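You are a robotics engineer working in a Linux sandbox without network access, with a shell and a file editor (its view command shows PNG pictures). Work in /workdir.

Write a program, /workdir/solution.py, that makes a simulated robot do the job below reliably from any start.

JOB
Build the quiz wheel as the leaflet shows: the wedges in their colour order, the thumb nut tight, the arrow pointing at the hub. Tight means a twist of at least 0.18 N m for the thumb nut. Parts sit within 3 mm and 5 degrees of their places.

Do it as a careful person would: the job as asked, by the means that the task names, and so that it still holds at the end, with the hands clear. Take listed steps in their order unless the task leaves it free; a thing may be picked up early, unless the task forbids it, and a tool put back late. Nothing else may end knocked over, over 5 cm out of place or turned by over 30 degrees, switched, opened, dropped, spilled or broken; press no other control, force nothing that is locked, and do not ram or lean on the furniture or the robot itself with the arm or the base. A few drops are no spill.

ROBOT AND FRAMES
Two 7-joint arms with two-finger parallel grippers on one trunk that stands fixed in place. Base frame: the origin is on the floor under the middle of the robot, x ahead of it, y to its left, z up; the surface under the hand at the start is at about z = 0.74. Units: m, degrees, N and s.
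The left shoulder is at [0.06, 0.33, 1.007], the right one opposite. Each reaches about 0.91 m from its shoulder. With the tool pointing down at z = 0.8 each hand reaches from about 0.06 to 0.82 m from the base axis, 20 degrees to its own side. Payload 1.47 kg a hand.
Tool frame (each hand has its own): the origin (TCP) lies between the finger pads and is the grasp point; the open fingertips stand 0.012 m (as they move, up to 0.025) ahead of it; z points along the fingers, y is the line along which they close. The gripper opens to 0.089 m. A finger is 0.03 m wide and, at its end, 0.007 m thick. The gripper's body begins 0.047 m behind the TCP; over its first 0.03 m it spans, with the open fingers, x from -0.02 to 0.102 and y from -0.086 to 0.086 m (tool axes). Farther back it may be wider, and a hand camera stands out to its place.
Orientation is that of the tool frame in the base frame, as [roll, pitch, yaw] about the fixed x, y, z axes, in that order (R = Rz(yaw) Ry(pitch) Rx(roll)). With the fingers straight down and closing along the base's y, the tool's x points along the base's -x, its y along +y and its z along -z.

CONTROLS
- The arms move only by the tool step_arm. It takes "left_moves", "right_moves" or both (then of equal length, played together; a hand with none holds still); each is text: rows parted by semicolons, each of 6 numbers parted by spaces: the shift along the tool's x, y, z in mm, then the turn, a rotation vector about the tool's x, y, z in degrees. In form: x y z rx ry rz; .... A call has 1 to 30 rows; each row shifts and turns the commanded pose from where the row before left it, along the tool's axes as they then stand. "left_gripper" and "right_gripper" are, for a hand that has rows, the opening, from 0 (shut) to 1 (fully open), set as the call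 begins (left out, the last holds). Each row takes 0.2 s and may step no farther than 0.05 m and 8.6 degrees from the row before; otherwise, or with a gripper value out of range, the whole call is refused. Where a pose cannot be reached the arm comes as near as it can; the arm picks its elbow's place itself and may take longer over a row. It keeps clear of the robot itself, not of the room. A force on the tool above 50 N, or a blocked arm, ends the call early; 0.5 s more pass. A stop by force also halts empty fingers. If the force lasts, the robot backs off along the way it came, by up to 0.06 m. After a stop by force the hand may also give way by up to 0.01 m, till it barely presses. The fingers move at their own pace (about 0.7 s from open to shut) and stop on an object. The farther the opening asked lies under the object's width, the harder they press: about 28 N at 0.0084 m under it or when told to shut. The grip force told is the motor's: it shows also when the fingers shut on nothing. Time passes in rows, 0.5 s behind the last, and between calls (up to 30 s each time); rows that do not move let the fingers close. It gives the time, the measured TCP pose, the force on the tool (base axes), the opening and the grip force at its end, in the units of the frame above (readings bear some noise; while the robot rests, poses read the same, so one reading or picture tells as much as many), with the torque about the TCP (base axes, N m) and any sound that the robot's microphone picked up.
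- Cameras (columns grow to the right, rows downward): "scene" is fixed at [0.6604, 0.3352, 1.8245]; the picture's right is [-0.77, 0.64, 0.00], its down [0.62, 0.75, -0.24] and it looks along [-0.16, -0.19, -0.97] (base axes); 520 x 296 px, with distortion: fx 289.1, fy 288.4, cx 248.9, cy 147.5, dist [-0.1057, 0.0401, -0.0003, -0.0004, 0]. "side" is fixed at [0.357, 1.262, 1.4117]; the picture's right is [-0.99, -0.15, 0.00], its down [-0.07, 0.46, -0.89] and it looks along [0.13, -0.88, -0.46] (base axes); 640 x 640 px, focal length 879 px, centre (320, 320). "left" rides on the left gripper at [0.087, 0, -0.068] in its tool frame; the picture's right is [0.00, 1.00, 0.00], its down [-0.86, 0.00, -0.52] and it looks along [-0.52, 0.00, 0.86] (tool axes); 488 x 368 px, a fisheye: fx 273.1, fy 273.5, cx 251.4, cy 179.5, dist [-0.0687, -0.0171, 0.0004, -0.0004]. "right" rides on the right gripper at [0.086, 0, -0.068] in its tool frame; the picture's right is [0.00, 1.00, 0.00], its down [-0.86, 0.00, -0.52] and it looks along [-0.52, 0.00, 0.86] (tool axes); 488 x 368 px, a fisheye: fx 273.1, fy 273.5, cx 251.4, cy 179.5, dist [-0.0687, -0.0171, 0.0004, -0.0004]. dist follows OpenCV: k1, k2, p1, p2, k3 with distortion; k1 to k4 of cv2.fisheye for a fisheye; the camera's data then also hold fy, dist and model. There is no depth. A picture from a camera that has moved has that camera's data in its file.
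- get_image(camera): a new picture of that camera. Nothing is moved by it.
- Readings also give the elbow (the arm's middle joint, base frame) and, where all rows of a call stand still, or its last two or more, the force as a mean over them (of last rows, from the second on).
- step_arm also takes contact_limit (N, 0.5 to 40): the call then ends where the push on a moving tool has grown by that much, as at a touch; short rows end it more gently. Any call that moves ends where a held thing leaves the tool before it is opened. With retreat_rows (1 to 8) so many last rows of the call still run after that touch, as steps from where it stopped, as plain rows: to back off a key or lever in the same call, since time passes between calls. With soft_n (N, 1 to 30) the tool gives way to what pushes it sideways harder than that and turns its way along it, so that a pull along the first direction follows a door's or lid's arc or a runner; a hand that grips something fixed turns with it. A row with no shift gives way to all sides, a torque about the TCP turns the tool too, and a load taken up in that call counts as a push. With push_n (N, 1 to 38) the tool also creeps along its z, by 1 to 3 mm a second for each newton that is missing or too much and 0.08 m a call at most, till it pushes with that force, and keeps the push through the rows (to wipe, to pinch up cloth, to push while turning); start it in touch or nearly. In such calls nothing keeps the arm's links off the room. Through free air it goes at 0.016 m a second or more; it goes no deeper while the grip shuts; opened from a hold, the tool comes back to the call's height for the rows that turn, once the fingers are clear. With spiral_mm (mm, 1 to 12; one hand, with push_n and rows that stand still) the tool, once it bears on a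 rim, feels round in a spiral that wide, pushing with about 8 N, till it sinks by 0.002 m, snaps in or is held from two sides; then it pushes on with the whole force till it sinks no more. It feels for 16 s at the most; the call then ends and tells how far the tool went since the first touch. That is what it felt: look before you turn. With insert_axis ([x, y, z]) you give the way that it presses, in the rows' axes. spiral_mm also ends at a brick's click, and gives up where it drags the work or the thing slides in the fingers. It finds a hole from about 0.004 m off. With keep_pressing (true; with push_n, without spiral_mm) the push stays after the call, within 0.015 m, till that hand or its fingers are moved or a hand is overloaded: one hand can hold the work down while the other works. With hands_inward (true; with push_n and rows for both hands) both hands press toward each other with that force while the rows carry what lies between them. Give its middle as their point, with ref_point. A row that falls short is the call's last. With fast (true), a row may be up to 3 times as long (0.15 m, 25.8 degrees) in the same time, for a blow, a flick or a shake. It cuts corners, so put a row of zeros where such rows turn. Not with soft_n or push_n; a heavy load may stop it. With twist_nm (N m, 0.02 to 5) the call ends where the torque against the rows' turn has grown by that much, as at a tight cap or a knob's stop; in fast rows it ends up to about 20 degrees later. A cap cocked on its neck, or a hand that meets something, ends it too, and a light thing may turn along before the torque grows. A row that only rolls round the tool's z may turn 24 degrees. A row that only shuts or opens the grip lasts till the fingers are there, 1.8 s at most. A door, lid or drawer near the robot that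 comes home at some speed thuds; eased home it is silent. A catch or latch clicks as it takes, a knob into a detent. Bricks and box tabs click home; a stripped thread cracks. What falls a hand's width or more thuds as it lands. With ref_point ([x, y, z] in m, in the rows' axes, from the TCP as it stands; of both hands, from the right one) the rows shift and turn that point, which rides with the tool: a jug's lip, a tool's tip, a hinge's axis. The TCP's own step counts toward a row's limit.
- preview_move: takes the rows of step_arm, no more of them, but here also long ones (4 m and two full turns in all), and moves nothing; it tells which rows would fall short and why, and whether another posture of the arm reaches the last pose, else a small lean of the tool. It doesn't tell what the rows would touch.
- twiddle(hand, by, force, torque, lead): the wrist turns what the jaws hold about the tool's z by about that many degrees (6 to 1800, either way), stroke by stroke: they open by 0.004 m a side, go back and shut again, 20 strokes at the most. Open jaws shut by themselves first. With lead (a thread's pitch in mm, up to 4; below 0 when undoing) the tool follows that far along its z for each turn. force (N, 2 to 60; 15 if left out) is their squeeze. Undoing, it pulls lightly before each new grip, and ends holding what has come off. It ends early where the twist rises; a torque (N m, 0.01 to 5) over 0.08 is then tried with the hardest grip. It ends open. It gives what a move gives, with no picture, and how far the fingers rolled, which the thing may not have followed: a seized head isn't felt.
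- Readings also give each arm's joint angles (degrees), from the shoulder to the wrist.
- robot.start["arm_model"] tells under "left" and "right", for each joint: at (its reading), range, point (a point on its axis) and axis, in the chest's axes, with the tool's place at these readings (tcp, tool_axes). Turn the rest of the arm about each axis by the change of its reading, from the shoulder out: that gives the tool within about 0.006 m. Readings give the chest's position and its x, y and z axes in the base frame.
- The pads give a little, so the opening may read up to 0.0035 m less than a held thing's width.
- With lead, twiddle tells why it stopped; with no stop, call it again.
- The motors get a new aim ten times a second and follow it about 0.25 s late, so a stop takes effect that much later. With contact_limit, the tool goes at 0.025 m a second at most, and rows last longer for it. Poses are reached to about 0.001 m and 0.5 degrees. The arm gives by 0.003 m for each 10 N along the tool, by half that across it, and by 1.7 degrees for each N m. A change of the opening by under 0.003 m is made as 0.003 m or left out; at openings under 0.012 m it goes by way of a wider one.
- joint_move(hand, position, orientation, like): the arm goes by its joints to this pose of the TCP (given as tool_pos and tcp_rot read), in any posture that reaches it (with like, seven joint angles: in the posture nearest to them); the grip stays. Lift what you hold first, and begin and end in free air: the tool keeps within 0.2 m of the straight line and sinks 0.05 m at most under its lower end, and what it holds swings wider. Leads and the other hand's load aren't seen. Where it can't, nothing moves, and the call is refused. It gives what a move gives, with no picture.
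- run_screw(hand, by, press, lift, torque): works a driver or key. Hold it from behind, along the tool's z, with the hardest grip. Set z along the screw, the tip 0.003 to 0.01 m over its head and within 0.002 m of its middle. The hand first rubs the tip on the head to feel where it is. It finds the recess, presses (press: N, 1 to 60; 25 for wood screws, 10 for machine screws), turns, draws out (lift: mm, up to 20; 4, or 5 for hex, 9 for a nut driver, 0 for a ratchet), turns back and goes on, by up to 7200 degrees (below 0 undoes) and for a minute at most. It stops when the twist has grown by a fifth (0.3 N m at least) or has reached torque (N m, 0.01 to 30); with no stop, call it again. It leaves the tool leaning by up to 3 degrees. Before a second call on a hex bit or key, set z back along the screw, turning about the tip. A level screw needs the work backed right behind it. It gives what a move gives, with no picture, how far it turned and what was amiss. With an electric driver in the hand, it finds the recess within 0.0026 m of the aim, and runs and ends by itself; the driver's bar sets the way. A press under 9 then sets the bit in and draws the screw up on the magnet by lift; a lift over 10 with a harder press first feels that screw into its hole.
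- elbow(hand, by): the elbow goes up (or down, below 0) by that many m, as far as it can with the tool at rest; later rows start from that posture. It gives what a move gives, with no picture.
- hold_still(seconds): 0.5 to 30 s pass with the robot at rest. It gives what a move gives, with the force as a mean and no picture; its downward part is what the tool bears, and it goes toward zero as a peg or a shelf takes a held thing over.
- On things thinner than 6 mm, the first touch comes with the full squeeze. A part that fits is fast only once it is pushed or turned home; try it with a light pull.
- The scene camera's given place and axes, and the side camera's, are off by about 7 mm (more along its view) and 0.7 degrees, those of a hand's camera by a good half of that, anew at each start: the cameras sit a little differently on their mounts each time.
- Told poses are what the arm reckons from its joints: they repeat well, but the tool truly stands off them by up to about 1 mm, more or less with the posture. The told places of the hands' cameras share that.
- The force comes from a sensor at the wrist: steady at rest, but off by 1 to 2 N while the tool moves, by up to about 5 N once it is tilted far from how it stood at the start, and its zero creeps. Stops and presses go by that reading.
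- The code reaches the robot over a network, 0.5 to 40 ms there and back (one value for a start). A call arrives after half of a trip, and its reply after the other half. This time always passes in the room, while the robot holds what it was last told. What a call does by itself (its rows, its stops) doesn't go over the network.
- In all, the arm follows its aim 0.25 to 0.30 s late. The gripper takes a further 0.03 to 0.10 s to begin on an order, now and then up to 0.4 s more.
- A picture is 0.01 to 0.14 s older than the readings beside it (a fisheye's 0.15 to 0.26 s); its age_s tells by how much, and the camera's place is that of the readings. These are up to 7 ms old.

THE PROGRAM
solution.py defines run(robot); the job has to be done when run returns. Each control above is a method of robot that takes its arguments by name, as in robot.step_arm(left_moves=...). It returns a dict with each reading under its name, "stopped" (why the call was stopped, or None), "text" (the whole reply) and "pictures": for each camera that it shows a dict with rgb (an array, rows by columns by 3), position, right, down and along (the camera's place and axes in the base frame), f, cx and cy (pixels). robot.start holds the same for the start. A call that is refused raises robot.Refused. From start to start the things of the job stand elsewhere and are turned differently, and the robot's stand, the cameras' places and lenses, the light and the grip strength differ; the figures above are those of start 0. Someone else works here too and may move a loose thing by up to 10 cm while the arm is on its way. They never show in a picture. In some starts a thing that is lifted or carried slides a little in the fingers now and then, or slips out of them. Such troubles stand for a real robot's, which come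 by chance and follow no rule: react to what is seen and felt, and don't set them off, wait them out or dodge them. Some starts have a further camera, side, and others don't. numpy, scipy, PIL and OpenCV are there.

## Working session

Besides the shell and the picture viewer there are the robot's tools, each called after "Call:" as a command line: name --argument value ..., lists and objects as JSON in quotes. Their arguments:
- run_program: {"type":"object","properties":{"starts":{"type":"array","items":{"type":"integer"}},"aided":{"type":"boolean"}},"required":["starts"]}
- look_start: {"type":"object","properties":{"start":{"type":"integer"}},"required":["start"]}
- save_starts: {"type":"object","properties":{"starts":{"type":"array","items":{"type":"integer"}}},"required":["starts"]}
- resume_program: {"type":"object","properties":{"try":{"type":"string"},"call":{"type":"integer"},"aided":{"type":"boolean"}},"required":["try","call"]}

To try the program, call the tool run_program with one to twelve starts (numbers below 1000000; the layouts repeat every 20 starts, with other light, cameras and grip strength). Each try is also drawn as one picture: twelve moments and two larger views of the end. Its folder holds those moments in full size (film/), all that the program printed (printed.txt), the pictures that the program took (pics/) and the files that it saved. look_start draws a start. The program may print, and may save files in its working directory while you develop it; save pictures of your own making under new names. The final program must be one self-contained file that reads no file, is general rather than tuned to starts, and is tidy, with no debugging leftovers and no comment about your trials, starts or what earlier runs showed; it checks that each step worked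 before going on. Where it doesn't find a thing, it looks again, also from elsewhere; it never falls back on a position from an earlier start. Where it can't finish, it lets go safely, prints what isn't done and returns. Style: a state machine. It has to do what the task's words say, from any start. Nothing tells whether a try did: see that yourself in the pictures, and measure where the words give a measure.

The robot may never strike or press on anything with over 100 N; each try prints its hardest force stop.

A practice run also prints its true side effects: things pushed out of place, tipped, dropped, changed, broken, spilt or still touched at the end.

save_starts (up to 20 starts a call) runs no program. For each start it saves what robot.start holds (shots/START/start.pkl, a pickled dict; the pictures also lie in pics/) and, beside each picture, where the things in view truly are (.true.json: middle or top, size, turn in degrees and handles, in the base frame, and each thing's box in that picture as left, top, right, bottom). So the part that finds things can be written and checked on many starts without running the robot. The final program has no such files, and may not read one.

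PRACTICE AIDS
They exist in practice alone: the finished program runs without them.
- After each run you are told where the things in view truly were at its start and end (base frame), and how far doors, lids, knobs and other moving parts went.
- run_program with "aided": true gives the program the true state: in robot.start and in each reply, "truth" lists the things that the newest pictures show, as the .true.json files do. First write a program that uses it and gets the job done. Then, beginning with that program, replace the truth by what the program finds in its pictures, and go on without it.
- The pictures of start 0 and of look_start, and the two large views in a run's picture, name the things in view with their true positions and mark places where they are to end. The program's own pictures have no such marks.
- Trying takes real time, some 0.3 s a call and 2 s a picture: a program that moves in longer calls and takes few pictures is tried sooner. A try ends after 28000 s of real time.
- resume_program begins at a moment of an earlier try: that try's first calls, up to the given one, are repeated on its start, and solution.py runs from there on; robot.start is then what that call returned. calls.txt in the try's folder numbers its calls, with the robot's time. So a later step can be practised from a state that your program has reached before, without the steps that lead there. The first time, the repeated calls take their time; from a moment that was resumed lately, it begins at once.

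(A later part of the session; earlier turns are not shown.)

```bash
cd /workdir && wc -l src/*.py && ls
```

```text
  154 src/a_geom.py
  200 src/b_arm.py
   95 src/c_view.py
  214 src/d_fit.py
   64 src/e_parts.py
  205 src/f_find.py
  131 src/g_plan.py
  113 src/h_bench.py
  465 src/i_skills.py
  259 src/j_job.py
 1900 total
__pycache__
build.sh
data.py
dev_collect.py
dev_hook.py
dev_resume.py
dev_run.py
dev_x.py
e.py
e1.py
ed.py
kin.py
lib.py
mkres.py
o9.txt
off.py
pics
runs
shots
sm.py
snap.py
solution.py
src
src_017
src_018
start0
t1.py
t10.py
t11.py
t12.py
t13.py
t14.py
t15.py
t16.py
t17.py
t18.py
t19.py
t2.py
t20.py
t21.py
t22.py
t23.py
t24.py
t25.py
t26.py
t27.py
t28.py
t29.py
t3.py
t30.py
t31.py
t4.py
t5.py
t6.py
t7.py
t8.py
t9.py
tr.sh
v
vf.py
world.pkl
```

```bash
cd /workdir && cat src/i_skills.py | head -420
```

```text
# ---------------------------------------------------------------- looking

NEAR, FAR = 0.19, 0.36      # camera distances for a close look and for an overview
CLEAR = 0.8                 # the support that makes a second close look needless
HEADROOM = 0.10             # above the table, a hand and its load are clear of everything


class Observer:
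    """Moves the hands about over the table and keeps the picture of it up to date."""

    def __init__(self, robot):
        self.rig = Rig(robot)
        self.left, self.right = Arm(self.rig, "left"), Arm(self.rig, "right")
        self.bench = Bench()
        self.parts = catalogue(self.bench)
        self.held = {self.left: None, self.right: None}
        self.search_rolls = itertools.cycle((0, 45, -45))
        self.failed_grips = []

    def other(self, arm):
        return self.right if arm is self.left else self.left

    def check_hold(self, arm):
        held = self.held[arm]
        if held and arm.width < held.grip.width - 0.006:
            self.held[arm] = None
            self.bench.fallen[held.part] = np.r_[arm.tool.p[:2], self.bench.table]
            raise Setback(f"the {held.part.name} slipped out of the fingers")

    def raised(self, arm, pose):
        """The pose lifted, if need be, till hand and load are clear of all on the table."""
        points, held = hand_shape(0.012, 0.06).corners(Pose()), self.held[arm]
        if held:
            points = np.vstack([points, held.part.shape.corners(held.pose)])
        return pose.shifted(Z * max(0, self.bench.table + HEADROOM - pose(points)[:, 2].min()))

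    def travel(self, arm, goal, opening=None):
        """Rise, go across and come down gently to goal; an opening is set once the hand is up."""
        clear, over = self.raised(arm, arm.aim), self.raised(arm, goal)
        try:
            if clear.p[2] > arm.aim.p[2] + 0.002:
                arm.go(clear)
                self.check_hold(arm)
            arm.go(over, opening=opening)
            if over.p[2] > goal.p[2] and arm.feel(goal, force=6, step=0.005):
                raise Setback(f"something is in the {arm.hand} hand's way")
        finally:
            self.check_hold(arm)

    @staticmethod
    def rest_pose(arm):
        place = np.array([0.35, 0.44 * arm.side, 1.0])
        return Pose(place, hand_axes(arm.bearing(place)))

    def rest(self, arm):
        if arm.aim.gap(self.rest_pose(arm))[0] > 0.02:
            self.travel(arm, self.rest_pose(arm))
        if abs(arm.read("joint angles")[2]) > 45:
            arm.swing_to(self.rest_pose(arm))

    def arm_for(self, point):
        """The arm on that side of the table, with the other one out of its way."""
        arm = self.left if point[1] > 0 else self.right
        self.rest(self.other(arm))
        return arm

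    def arm_at_base(self):
        return self.arm_for(self.bench.bases[self.right].p)

    def look_from(self, arm, spot, distance, roll=0.0, lean=20.0):
        self.travel(arm, arm.vantage(spot, distance, roll, lean),
                    None if self.held[arm] else FULL_OPENING)
        return arm.look()

    def look_twice(self, arm, spot, distance, roll=0.0):
        """Two views of a spot, from places side by side."""
        aside = along(arm.bearing(spot) + roll + 90) * (0.03 + 0.1 * distance)
        return [self.look_from(arm, spot + side * aside, distance, roll) for side in (-1, 1)]

    def search_base(self, arm):
        """A view that shows the base, and the base's pose."""
        spots = [(0.48, 0.0), (0.40, 0.15), (0.40, -0.15), (0.60, 0.15), (0.60, -0.15)]
        for x, y in [base.p[:2] for base in self.bench.bases.values()][:1] + spots:
            view = self.look_from(arm, np.array([x, y, self.bench.table]), FAR)
            balance_colours(view)
            base = find_base(view, self.bench.table, self.bench.landmark())
            if base:
                return view, base
        raise Setback("the base is nowhere in view")

    def learn_base(self, arm):
        """Find the base, and learn the camera's mount from several views of it."""
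        view, base = self.search_base(arm)
        middle = base(np.r_[BASE_OUTLINE.mean(0), 0])
        views = [view] + [self.look_from(arm, middle, 0.26, roll * arm.side, lean)
                          for roll, lean in ((-110, -5), (0, 0), (60, 40), (110, 0))]
        base, support = calibrate(arm.camera, views, BASE, base)
        if support < 0.9 or any(flat_distance(base.p, other.p) > 0.005 or base.gap(other)[1] > 1.5
                                for other in self.bench.bases.values()):
            raise Setback("the views of the base do not agree")
        self.bench.bases[arm], self.bench.table = base, base.p[2] - BASE_HEIGHT

    def load_of(self, arm):
        held = self.held[arm]
        return [(held.part.shape, arm.tool @ held.pose)] if held else []

    def follow_base(self, arm, view):
        """Bring the base's pose up to date from a view that shows enough of it."""
        on_it = [thing for thing in self.bench.assembly(arm) if thing[0] is not DISH]
        fit = fit_shape(self.bench.landmark(), self.bench.bases[arm], [view], level(0.003, 0.0001, 2),
                        (5, 3, 2, 2), on_it + self.load_of(arm))
        if fit.count > 25:
            if fit.support < 0.6:
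                raise Setback("the base is not where it was")
            self.bench.move_base(arm, fit.pose)

    def follow_wheel(self, arm, view):
        """See from above how the dish has spun, and where in it each wedge now lies. A wedge
        that is not in its place any more counts as loose again."""
        bench, base = self.bench, self.bench.bases[arm]
        patch = np.array([[x, y, WEDGE_HEIGHT] for x in (0.015, 0.038) for y in (-0.02, -0.01, 0.01, 0.02)])

        def agreement(spun):
            scores = [view.sample(wedge(number).colour, view.project((base @ spun @ place)(patch)))
                      for number, place in bench.wheel.items()]
            return np.sum(scores) / len(patch) - abs(spun.yaw) / 200

        spun = max((Pose(R=turn(Z, yaw)) for yaw in range(-180, 180, 3)), key=agreement)
        bench.wheel = {number: spun @ place for number, place in bench.wheel.items()}
        for number, place in list(bench.wheel.items()):
            del bench.wheel[number]
            fit = fit_shape(wedge(number).using("top"), base @ place, [view], level(0.004, 0.0001, 6),
                            (12, 8, 5, 3, 2, 2), bench.assembly(arm))
            place = (base.inverse() @ fit.pose).levelled()
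            if fit.support > 0.6 and flat_distance(place(-KNOB_RADIUS * X), np.zeros(3)) < 0.005:
                bench.wheel[number] = place
            else:
                bench.loose[self.parts[f"{WEDGE_ORDER[number]} wedge"]].insert(0, fit.pose)

    def look_at_base(self, arm):
        """A view from above, by which the base is brought up to date even if it was moved."""
        view = self.look_from(arm, self.bench.bases[arm].p, 0.24)
        try:
            self.follow_base(arm, view)
        except Setback:
            self.bench.move_base(arm, self.search_base(arm)[1])
            view = self.look_from(arm, self.bench.bases[arm].p, 0.24)
            self.follow_base(arm, view)
        self.follow_wheel(arm, view)
        return view

    def note_parts(self, arm, views, parts):
        """Enter where two views show these parts, newcomers first, and strike them where they
        no longer do."""
        for part in parts:
            known = self.bench.loose.get(part, [])
            found = [fit.pose for fit in part.find(views)
                     if not self.bench.is_built(arm, part, fit.pose)][:3]
            found.sort(key=lambda new: any(flat_distance(pose.p, new.p) < 0.01 for pose in known))
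            unseen = [pose for pose in known
                      if not all(view.sees(pose.p[None], 40)[0] for view in views)
                      and all(flat_distance(pose.p, new.p) > 0.03 for new in found)]
            self.bench.loose[part] = found + unseen

    def overlook(self, spot, parts, roll=0.0):
        arm = self.arm_for(spot)
        views = self.look_twice(arm, spot, FAR, roll * arm.side)
        if arm is self.right:
            self.bench.board = find_board(views, self.bench.table) or self.bench.board
        self.note_parts(arm, views, parts)

    def search_spots(self, side):
        """Places to look over, beginning beside the base on the given side."""
        offsets = [(-0.06, 0.29), (-0.10, 0.12), (-0.12, 0.44), (0.08, 0.42), (0.08, 0.1), (-0.06, -0.2)]
        return [self.bench.middle + [dx, side * dy, 0] for dx, dy in offsets]

    def review(self, views, found):
        """Correct or strike what was noted around a part that close views have just shown."""
        for part, poses in self.bench.loose.items():
            for pose in [pose for pose in poses if flat_distance(pose.p, found.p) < 0.12]:
                fit = fit_shape(part.shape, pose, views, loose(0.01, 10), (12, 8, 5, 3, 2, 2))
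                if fit.count > 40:
                    pose.p, pose.R = fit.pose.p, fit.pose.R
                if (fit.count > 40 and fit.support < part.sure - 0.1
                        or flat_distance(pose.p, found.p) < 0.02):
                    poses.remove(pose)

    def look_closely(self, part, hint):
        """The arm for a part near the hint, and the part's pose; None if it is not there.
        The hand looks again, from other sides, till the whole part shows clearly."""
        arm, misses, good_views = self.arm_for(hint.p), 0, []
        for roll in (0, 60, -60, 0):
            spot = part.shape.corners(hint).mean(0)
            spot[2] = np.clip(spot[2], self.bench.table + 0.015, self.bench.table + 0.06)
            views = self.look_twice(arm, spot, NEAR + 0.07 * (part.shape is DISH), roll * arm.side)
            fits = [fit for fit in part.find(views) if not self.bench.is_built(arm, part, fit.pose)]
            misses += not fits
            if misses == 2:
                break
            if not fits:
                continue
            fit = min(fits, key=lambda fit: flat_distance(fit.pose.p, hint.p) - 0.2 * fit.support)
            corners, hint = part.shape.corners(fit.pose), fit.pose
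            if (flat_distance(corners.mean(0), spot) > 0.04
                    or any(view.sees(corners).mean() < 0.85 for view in views)):
                continue
            good_views = good_views[-2:] + views
            if len(good_views) > 2 and fit.support < CLEAR:
                fit = fit_shape(part.shape, hint, good_views, loose(0.003, 6), (4, 3, 2, 2), self.bench.holder())
            if fit.support > (CLEAR if len(good_views) == 2 else part.sure):
                pose = self.bench.grounded(part.shape, fit.pose)
                self.review(views, pose)
                self.bench.loose[part].insert(0, pose)
                return arm, pose
        return None

    def locate(self, part):
        """Look closely where the part fell or was seen; failing that, search the table for it."""
        roll = next(self.search_rolls)
        for spot in [self.bench.fallen.pop(part, None)] + self.search_spots(1 if part.is_wedge else -1):
            if spot is not None:
                self.overlook(spot, [part], roll)
            while self.bench.loose.get(part):
                found = self.look_closely(part, self.bench.loose[part].pop(0))
                if found:
                    return found
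        raise Setback(f"the {part.name} is nowhere in view")


# ---------------------------------------------------------------- taking and putting

class Worker(Observer):
    """Takes parts, passes them from hand to hand and puts them in place."""

    def placing(self, arm, grip, in_hand, places):
        """The easiest of the part's possible places, given relative to the base, and its cost."""
        base, back = self.bench.bases[arm], in_hand.inverse()

        def further(place):
            tool = base @ place @ back
            reach = all(arm.posture(pose) is not None for pose in (tool, tool.shifted(0.06 * Z)))
            return crowding(grip.hand, tool, self.bench.fixtures()) if reach else np.inf

        return cheapest([(strain(arm, base @ place @ back), place) for place in places], further, 1)

    def passing(self, giver, grip, in_hand, seconds):
        """Where to hold a part up, and which of the (cost, grip) pairs the other hand then
        uses. The hands meet in a V."""
        taker, giving = self.other(giver), in_hand.inverse()
        spot = np.array([0.42, 0.1 * giver.side, self.bench.table + 0.18])
        options = []
        for cost, second in seconds:
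            cost += crowding(second.hand, second.tool, [(grip.hand, giving)], margin=0.004)
            across, up = unit(np.array([[1, -1], [-1, -1]]) @ [giving.R[:, 2], second.tool.R[:, 2]])
            for yaw, tilt in itertools.product(range(-45, 46, 15), range(-30, 31, 10)):
                axes = turn(Z, 90 * taker.side + yaw) @ turn(Y, tilt) @ [across, np.cross(up, across), up]
                pose = Pose(spot - axes @ second.tool.p, axes)
                options.append((cost + (yaw / 45) ** 2 + strain(giver, pose @ giving)
                                + strain(taker, pose @ second.tool), (pose, second)))

        def further(option):
            ends = ((giver, option[0] @ giving), (taker, option[0] @ option[1].tool))
            cost = 0.0
            for (arm, tool), back in itertools.product(ends, (0, 0.08)):
                joints = arm.posture(tool @ Pose(-back * Z))
                if joints is None:
                    return np.inf
                cost += ramp(joints[5], 35, 15)
            return cost

        return cheapest(options, further, 8)

    def plan_grip(self, arm, part, pose, sequel):
        """The best grip on a part; sequel(grip) is the cost of what follows with that grip."""
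        obstacles = self.bench.obstacles(arm, skip=pose)

        def further(grip):
            tool = pose @ grip.tool
            cost = crowding(grip.hand, tool, obstacles)
            if (cost == np.inf or grip.fouls(part.shape)
                    or any(arm.posture(tool.shifted(rise * Z)) is None for rise in (0, 0.08))):
                return np.inf
            failures = sum(np.linalg.norm(tool.p - other.p) < 0.01 and abs(tool.R[:, 1] @ other.R[:, 1]) > 0.9
                           for other in self.failed_grips)
            return cost + 4 * failures + sequel(grip)

        grip, _ = cheapest([(grip.cost + strain(arm, pose @ grip.tool), grip) for grip in part.grips
                            if (pose.R @ grip.tool.R)[2, 2] < -0.5], further)
        if grip is None:
            raise Setback(f"there is no way to grip the {part.name} as it lies")
        return grip

    def take(self, arm, part, pose, grip, others):
        """Grip a part, after a last look at it from just behind the grip."""
        self.travel(arm, pose @ grip.tool @ Pose(-0.035 * Z), grip.opening)
        fit = fit_shape(part.shape, pose, [arm.look()], [0.002, 0.002, 0.0005, 1, 1, 3], (5, 3, 2, 2),
                        others)
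        if fit.count > 25 and fit.support < 0.45:
            raise Setback(f"the {part.name} is not where it was")
        tool = fit.pose @ grip.tool
        touched = arm.feel(tool @ Pose(2 * grip.sink * Z), step=0.003)
        short = -(tool.inverse() @ arm.tool).p[2]
        if touched and short > 0.003:
            raise Setback(f"something is in the fingers' way at the {part.name}")
        arm.set_opening(0)
        if not -0.0045 < arm.width - grip.width < 0.003:
            arm.set_opening(grip.opening)
            raise Setback(f"the fingers missed the {part.name}")
        self.held[arm] = held = Held(part, grip, pose)
        off = (arm.tool.inverse() @ tool).p
        held.pose = held.pose.shifted(off * [1, 0, not grip.sink])

    def fetch(self, part, sequel):
        """The arm that holds the part, after finding and taking it if none does."""
        for arm, held in self.held.items():
            if held and held.part is part:
                self.rest(self.other(arm))
                return arm
        arm, pose = self.locate(part)
        grip = self.plan_grip(arm, part, pose, functools.partial(sequel, arm))
        self.failed_grips.append(pose @ grip.tool)
        self.take(arm, part, pose, grip, self.bench.holder())
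        self.failed_grips.pop()
        self.bench.loose[part].remove(pose)
        return arm

    def fetch_for(self, part, places):
        return self.fetch(part, lambda arm, grip: self.placing(arm, grip, grip.in_hand, places)[1])

    def pass_over(self, giver, seconds):
        """Hand the held part to the other hand, which takes it by one of the given grips."""
        taker, held = self.other(giver), self.held[giver]
        plan, _ = self.passing(giver, held.grip, held.pose, seconds)
        if plan is None:
            raise Setback(f"the {held.part.name} cannot be passed as it is held")
        pose, grip = plan
        self.travel(giver, pose @ held.pose.inverse())
        self.measure_held(giver, giver.look())
        pose = giver.tool @ held.pose
        self.travel(taker, pose @ grip.tool @ Pose(-0.08 * Z), grip.opening)
        hand = [(hand_shape(held.grip.width, held.grip.width), giver.tool)]
        pose = fit_shape(held.part.shape, pose, [taker.look()], [0.003] * 3 + [1] * 3, others=hand).pose
        self.take(taker, held.part, pose, grip, hand)
        self.let_go(giver, 0.08)
        self.rest(giver)
        return taker

    def measure_held(self, arm, view):
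        """See how the part really sits in the fingers; it may have slid or swung in them."""
        self.check_hold(arm)
        held, tool = self.held[arm], view.tool
        shape = held.part.as_held
        slide = 0.003 if held.part.shape is ARROW else 0.001
        best = fit_shape(shape, tool @ held.pose, [view], [slide, 0.0005, slide, 1, 2, 3],
                         (4, 3, 2, 2), axes=tool.R)
        if best.count < 45:
            return
        if best.support < 0.8:
            pads = Pose(0.015 * Z)
            guesses = [pads @ Pose([dx, 0, dz], turn(Y, swing)) @ pads.inverse() @ held.pose
                       for dx, dz, swing in itertools.product((-0.004, 0, 0.004), (0, 0.005), (-10, 0, 10))]
            fits = [fit_shape(shape, tool @ guess, [view], [0.003, 0.0005, 0.003, 1, 8, 8], axes=tool.R)
                    for guess in guesses]
            moved = max(fits, key=lambda fit: fit.support * (fit.count > 45))
            best = moved if moved.support > max(0.7, best.support + 0.12) else best
        if best.support > 0.5:
            held.pose = tool.inverse() @ best.pose

    def tool_for(self, arm, place, rise=0.0):
        """The tool pose that holds the part so far above a place on the base."""
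        return (self.bench.bases[arm] @ place).shifted(rise * Z) @ self.held[arm].pose.inverse()

    def held_place(self, arm):
        return self.bench.bases[arm].inverse() @ arm.tool @ self.held[arm].pose

    def hover(self, arm, place, rise):
        """Carry the part over its place, and look at both."""
        self.travel(arm, self.tool_for(arm, place, rise))
        view = arm.look()
        self.measure_held(arm, view)
        self.follow_base(arm, view)
        return view

    def aim_at(self, arm, places, height):
        """Bring the held part to just above that height, over the easiest of its places."""
        held = self.held[arm]
        place, _ = self.placing(arm, held.grip, held.pose, places)
        if place is None:
            raise Setback(f"the place for the {held.part.name} is out of reach")
        self.hover(arm, place, height - place.p[2] + 0.015)
        arm.settle(self.tool_for(arm, place, height - place.p[2] + 0.004))
        return place

    def press_down(self, arm, force, **options):
        arm.step([STILL] * (2 + force // 5), push_n=force, insert_axis=(arm.aim.R.T @ -Z).tolist(), **options)
        arm.resync()
        self.check_hold(arm)

    def lower(self, arm, place, force):
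        """Lower the held part toward its place till it bears; gives its height over the base."""
        arm.feel(arm.aim.shifted((place.p[2] - 0.003 - self.held_place(arm).p[2]) * Z), force=force)
        self.check_hold(arm)
        return self.held_place(arm).p[2]

    def thread_on(self, arm, places, rim):
        """Lower a ring over the axle. If it is caught at the height of a rim, feel round for the hole."""
        place = self.aim_at(arm, places, STUD_HEIGHT)
        for _ in range(3):
            if self.lower(arm, place, 5) < rim - 0.006:
                return
            self.press_down(arm, 10, spiral_mm=5)
        raise Setback(f"the {self.held[arm].part.name} does not go onto the axle")

    def plug_in(self, arm, place):
        """Lower the arrow's post into the socket. Where it lands on the base instead, the touch
        tells how far along its line of sight the camera misjudged the post's foot."""
        held = self.held[arm]
        self.aim_at(arm, [place], 0)
```

```bash
cd /workdir && cat src/i_skills.py | sed -n 420,470p; cat src/j_job.py
```

```text
        self.aim_at(arm, [place], 0)
        for dx, dy in ((0, 0), (0.0015, 0), (-0.0015, 0), (0, 0.0015), (0, -0.0015), (0, 0)):
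            height = self.lower(arm, place, 4)
            if height < place.p[2] + 0.004:
                return
            if abs(height) < 0.004:
                ray = held.pose.p - CAMERA_PLACE
                held.pose = held.pose.shifted(-ray * height / (arm.tool.R @ ray)[2])
            arm.go(arm.aim.shifted((0.004 - self.held_place(arm).p[2]) * Z))
            arm.settle(self.tool_for(arm, place @ Pose([dx, dy, 0]), 0.004 - place.p[2]))
        raise Setback("the arrow does not go into its socket")

    def let_go(self, arm, back=0.02):
        arm.set_opening(self.held[arm].grip.opening)
        self.held[arm] = None
        arm.go(arm.aim @ Pose(-back * Z))

    def feel_top(self, arm, top, opening, force):
        """Press with the fingertips where a part's top should be; gives how much higher it is."""
        base = self.bench.bases[arm]
        tips = base(top)
        lean = 15 * (flat_distance(tips, arm.shoulder) > 0.68)
        tool = Pose(tips, hand_axes(arm.bearing(tips), lean)) @ Pose(-finger_tip(opening) * Z)
        self.travel(arm, tool.shifted(0.035 * Z), opening)
        arm.feel(tool.shifted(-0.006 * Z), step=0.003)
        if arm.tool.p[2] > tool.p[2] - 0.004:
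            self.press_down(arm, force)
        return arm.tool.p[2] - tool.p[2]

    def set_down(self, arm):
        """Lay the held part down gently where it was taken from. The arrow goes to the middle
        of the emptied board on this arm's side, with its foot away from the arm."""
        held = self.held[arm]
        pose = held.origin
        if held.part.shape is ARROW:
            spot = self.search_spots(arm.side)[0] + BOARD_HEIGHT * Z
            poses = [Pose(spot, hand_axes(yaw) @ held.pose.R) @ Pose(-ARROW_HEIGHT / 2 * Z)
                     for yaw in range(0, 360, 20)]
            pose = min(poses, key=lambda pose: 3 * strain(arm, pose @ held.pose.inverse())
                       + pose.R[:, 2] @ along(arm.bearing(spot)))
            pose = pose.shifted((spot[2] - ARROW.corners(pose)[:, 2].min()) * Z)
        tool = pose @ held.pose.inverse()
        self.travel(arm, tool.shifted(0.025 * Z))
        arm.feel(tool.shifted(-0.03 * Z), step=0.003)
        self.bench.loose[held.part].insert(0, arm.tool @ held.pose)
        self.let_go(arm)


# ---------------------------------------------------------------- the job

class State(enum.Enum):
    SURVEY = "find the base and the parts"
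    COLLAR = "put the collar on the axle"
    DISH = "put the dish on the axle"
    WEDGES = "lay the wedges in their colour order"
    DISC = "put the hub disc on"
    NUT = "start the thumb nut on its thread"
    TIGHTEN = "tighten the thumb nut"
    ARROW = "stand the arrow in its socket"
    CHECK = "check the finished wheel"
    DONE = "done"


TRIES = 6                       # for each step
MOST_STEPS = 70                 # tries included
THREAD_PITCH = 1.25             # mm
REGRIP_COST = 12
TIGHT = 0.28                    # N m
# A wedge's way in: how far out and up from its place, and how far its nose dips.
WEDGE_PATH = ((0.007, 0.016, 5), (0.007, 0.0075, 5), (0, 0.0075, 5), (0, 0.002, 0), (0, -0.003, 0))
NUT_SEAT = SHOULDER_HEIGHT + DISC_HEIGHT
ARROW_PLACE = Pose([SOCKET_DISTANCE, 0, -SOCKET_DEPTH], turn(Z, 180))


def on_axle(height):
    """The places of a round part on the axle, at every turn."""
    return [Pose(height * Z, turn(Z, yaw)) for yaw in range(0, 360, 20)]


class Job(Worker):
    """The leaflet's steps. Each does its work, checks it and gives the next state."""

    def survey(self):
        bench = self.bench
        bench.bases.clear()
        for arm in (self.left, self.right):
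            arm.swing_to(self.rest_pose(arm))
        for arm in (self.right, self.left):
            self.rest(self.other(arm))
            self.learn_base(arm)
            if arm is self.right:
                bench.middle = bench.bases[arm](np.r_[BASE_OUTLINE.mean(0), -BASE_HEIGHT])
            self.overlook(self.search_spots(arm.side)[0],
                          [part for part in self.parts.values() if part.is_wedge == (arm is self.left)])
            if bench.board:
                bench.middle[:2] = np.clip(bench.middle[:2], bench.board.p[:2] + [-0.04, 0.26],
                                           bench.board.p[:2] + [0.03, 0.32])
        return State.COLLAR

    def mount(self, name, seat, height, rim):
        """Slide a part down the axle, then press on it and feel that it is at its height.
        One that leaves the fingers right over the axle may well have fallen into place."""
        bench, part = self.bench, self.parts[name]
        arm = self.fetch_for(part, on_axle(seat))
        try:
            self.thread_on(arm, on_axle(seat), rim)
            self.let_go(arm)
        except Setback:
            if self.held[arm] or flat_distance(arm.tool.p, bench.bases[arm].p) > 0.015:
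                raise
        bench.built[part] = Pose(seat * Z)
        self.look_at_base(arm)
        if abs(self.feel_top(arm, (seat + height) * Z, 0.019, 8)) > 0.003:
            del bench.built[part]
            bench.fallen[part] = bench.bases[arm](-BASE_HEIGHT * Z)
            raise Setback(f"the {name} is not seated")

    def collar(self):
        self.mount("collar", 0, COLLAR_HEIGHT, SHOULDER_HEIGHT)
        return State.DISH

    def dish(self):
        self.mount("dish", COLLAR_HEIGHT, HUB_HEIGHT, SHOULDER_HEIGHT)
        return State.WEDGES

    def wedges(self):
        """Lay one wedge: nose first over the rim, in toward the hub, then level and down."""
        bench = self.bench
        number = next((k for k in range(len(WEDGE_ORDER)) if k not in bench.wheel), None)
        if number is None:
            return State.DISC
        part, slot = self.parts[f"{WEDGE_ORDER[number]} wedge"], bench.slot(number)
        arm = self.fetch_for(part, [slot])
        self.hover(arm, slot, 0.02)
        path = [self.tool_for(arm, slot @ Pose([out, 0, up], turn(Y, -dip))) for out, up, dip in WEDGE_PATH]
        arm.settle(path[0])
        off = arm.aim.p - path[0].p
        arm.feel(*[pose.shifted(off) for pose in path[1:]], step=0.0012)
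        self.check_hold(arm)
        place = self.held_place(arm)
        if place.p[2] > slot.p[2] + 0.0025:
            raise Setback(f"the {part.name} does not go into the dish")
        arm.go(arm.aim.shifted(0.001 * Z))
        self.let_go(arm, 0.035)
        bench.wheel[number] = slot
        views = [arm.look(), self.look_at_base(arm)]
        if number not in bench.wheel:
            raise Setback(f"the {part.name} is not in its place")
        place = bench.wheel.pop(number)
        fit = fit_shape(part.shape.using("top"), bench.bases[arm] @ place, views,
                        [0.002, 0.002, 0.002, 4, 4, 3], (5, 3, 2, 2), bench.assembly(arm))
        if fit.pose.p[2] > bench.bases[arm](place.p)[2] + 0.003 or fit.pose.tilt > 3.5:
            bench.loose[part].insert(0, fit.pose)
            raise Setback(f"the {part.name} does not lie flat in the dish")
        bench.wheel[number] = place
        return State.WEDGES

    def disc(self):
        self.mount("disc", SHOULDER_HEIGHT, DISC_HEIGHT, STUD_HEIGHT)
        return State.NUT

    def roll_nut(self, arm, degrees, rows, **options):
        """Turn the hand about the axle, the way that tightens."""
        axis = arm.tool.inverse()(self.bench.bases[arm](STUD_HEIGHT * Z))
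        stopped = arm.step([f"0 0 0 0 0 {degrees / rows:.3f}"] * rows,
                           ref_point=(axis * [1, 1, 0]).tolist(), **options)
        arm.resync()
        return stopped

    def nut(self):
        """Set the nut on the stud and turn it under a light push, till a light pull finds it caught."""
        part = self.parts["nut"]
        arm = self.fetch_for(part, on_axle(STUD_HEIGHT))
        place = self.aim_at(arm, on_axle(STUD_HEIGHT), STUD_HEIGHT)
        for shift in (0, 0.0015, -0.0015):
            arm.settle(self.tool_for(arm, place, 0.004) @ Pose(shift * X))
            arm.feel(arm.aim.shifted(-0.01 * Z), force=3, step=0.001)
            self.press_down(arm, 4)
            self.roll_nut(arm, 120, 15, push_n=4)
            self.check_hold(arm)
            arm.go(arm.aim.shifted(0.0012 * Z))
            if arm.feel(arm.aim.shifted(0.005 * Z), force=3.5, step=0.001):
                self.let_go(arm)
                self.bench.built[part] = Pose((STUD_HEIGHT - 0.002) * Z)
                return State.TIGHTEN
        raise Setback("the nut does not catch the thread")

    def tighten(self):
        """Run the nut down, try its twist with the hardest grip, and feel that it is at its height."""
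        part, arm = self.parts["nut"], self.arm_at_base()
        self.look_at_base(arm)
        top = (NUT_SEAT + NUT_HEIGHT) * Z
        rise = self.feel_top(arm, top, 0.019, 3)
        if rise < -0.004:
            del self.bench.built[part]
            return State.NUT
        spot, grip = self.bench.bases[arm](NUT_SEAT * Z + rise * Z), part.grips[0]
        tool = Pose(spot + (0.007 + finger_tip(grip.width)) * Z, hand_axes(arm.bearing(spot)))
        arm.go(arm.aim.shifted(0.006 * Z))
        arm.set_opening(grip.opening)
        arm.settle(tool.shifted(0.016 * Z))
        arm.feel(arm.aim.shifted(-0.016 * Z))
        for _ in range(3):
            if self.rig.call("twiddle", hand=arm.hand, by=1440, lead=THREAD_PITCH, torque=TIGHT):
                break
        arm.resync()
        arm.set_opening(0)
        tight = "torque" in self.roll_nut(arm, 20, 8, twist_nm=TIGHT - 0.02)
        arm.set_opening(grip.opening)
        arm.go(arm.aim.shifted(0.02 * Z))
        if not tight:
            raise Setback("the nut is not tight yet")
        self.look_at_base(arm)
        if self.feel_top(arm, top, 0.019, 3) > 0.003:
            raise Setback("the nut is tight before it is down on the hub disc")
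        self.bench.built[part] = Pose(NUT_SEAT * Z)
        return State.ARROW

    def arrow(self):
        """The arrow goes in held by its head; one that lies is taken by its post and passed."""
        part = self.parts["arrow"]
        heads = {arm: {grip: self.placing(arm, grip, grip.in_hand, [ARROW_PLACE])[1]
                       for grip in part.grips if grip.kind == "head"} for arm in self.held}
        seconds = {self.other(arm): sorted(((grip.cost + cost, grip) for grip, cost in costs.items()),
                                           key=lambda pair: pair[0])[:4] for arm, costs in heads.items()}

        def sequel(arm, grip):
            if grip.kind == "post":
                return min(self.passing(arm, grip, grip.in_hand, seconds[arm])[1], REGRIP_COST)
            return min(heads[arm].get(grip, np.inf), REGRIP_COST)

        arm = self.fetch(part, sequel)
        if sequel(arm, self.held[arm].grip) == REGRIP_COST:
            self.set_down(arm)
            raise Setback("the arrow had to be moved before it can be gripped well")
        if self.held[arm].grip.kind == "post":
            arm = self.pass_over(arm, seconds[arm])
        self.plug_in(arm, ARROW_PLACE)
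        self.press_down(arm, 15)
        self.let_go(arm)
        self.bench.built[part] = ARROW_PLACE
        self.look_at_base(arm)
        self.feel_top(arm, ARROW_PLACE(ARROW_HEIGHT * Z), 0, 25)
        return State.CHECK

    def check(self):
        """Look the finished wheel over, and go back to a step whose part is out of place."""
        part, arm = self.parts["arrow"], self.arm_at_base()
        self.look_at_base(arm)
        if len(self.bench.wheel) < len(WEDGE_ORDER):
            return State.WEDGES
        place = self.bench.bases[arm] @ ARROW_PLACE
        views = self.look_twice(arm, place(HEAD_BOTTOM * Z), NEAR, 50 * arm.side)
        others = [thing for thing in self.bench.assembly(arm) if thing[0] is not ARROW]
        fit = fit_shape(ARROW, place, views, loose(0.003, 4), others=others)
        if fit.support < 0.6 or place.gap(fit.pose)[0] > 0.005 or place.gap(fit.pose)[1] > 6:
            del self.bench.built[part]
            self.bench.loose[part].insert(0, fit.pose)
            return State.ARROW
        return State.DONE

    def recover(self, setbacks):
        """Get the hands up and look at the base afresh. A part that keeps failing is laid down
        for a new grip."""
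        for arm in self.held:
            arm.resync()
            arm.go(self.raised(arm, arm.aim))
        for arm, held in self.held.items():
            if held and setbacks % 3 == 0:
                self.set_down(arm)
        if len(self.bench.bases) == 2:
            arm = self.right if self.held[self.left] else self.left
            self.rest(self.other(arm))
            self.look_at_base(arm)

    def withdraw(self):
        """Lay down what the hands still hold, and take them clear of the work."""
        for arm in self.held:
            try:
                arm.resync()
                if self.held[arm]:
                    self.set_down(arm)
                self.rest(arm)
            except Setback as setback:
                print(f"The {arm.hand} hand could not withdraw: {setback}.")

    def work(self, state=State.SURVEY):
        setbacks = 0
        for _ in range(MOST_STEPS):
            if state is State.DONE or setbacks == TRIES:
                break
            try:
                if setbacks:
                    self.recover(setbacks)
                state, setbacks = getattr(self, state.name.lower())(), 0
            except (Setback, ValueError) as setback:
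                setbacks += 1
                print(f"Setback while trying to {state.value}: {setback}.")
        self.withdraw()
        undone = list(State)[list(State).index(state):-1]
        print("Not done: " + "; ".join(step.value for step in undone) if undone else "The wheel is built.")


def run(robot):
    Job(robot).work()
```

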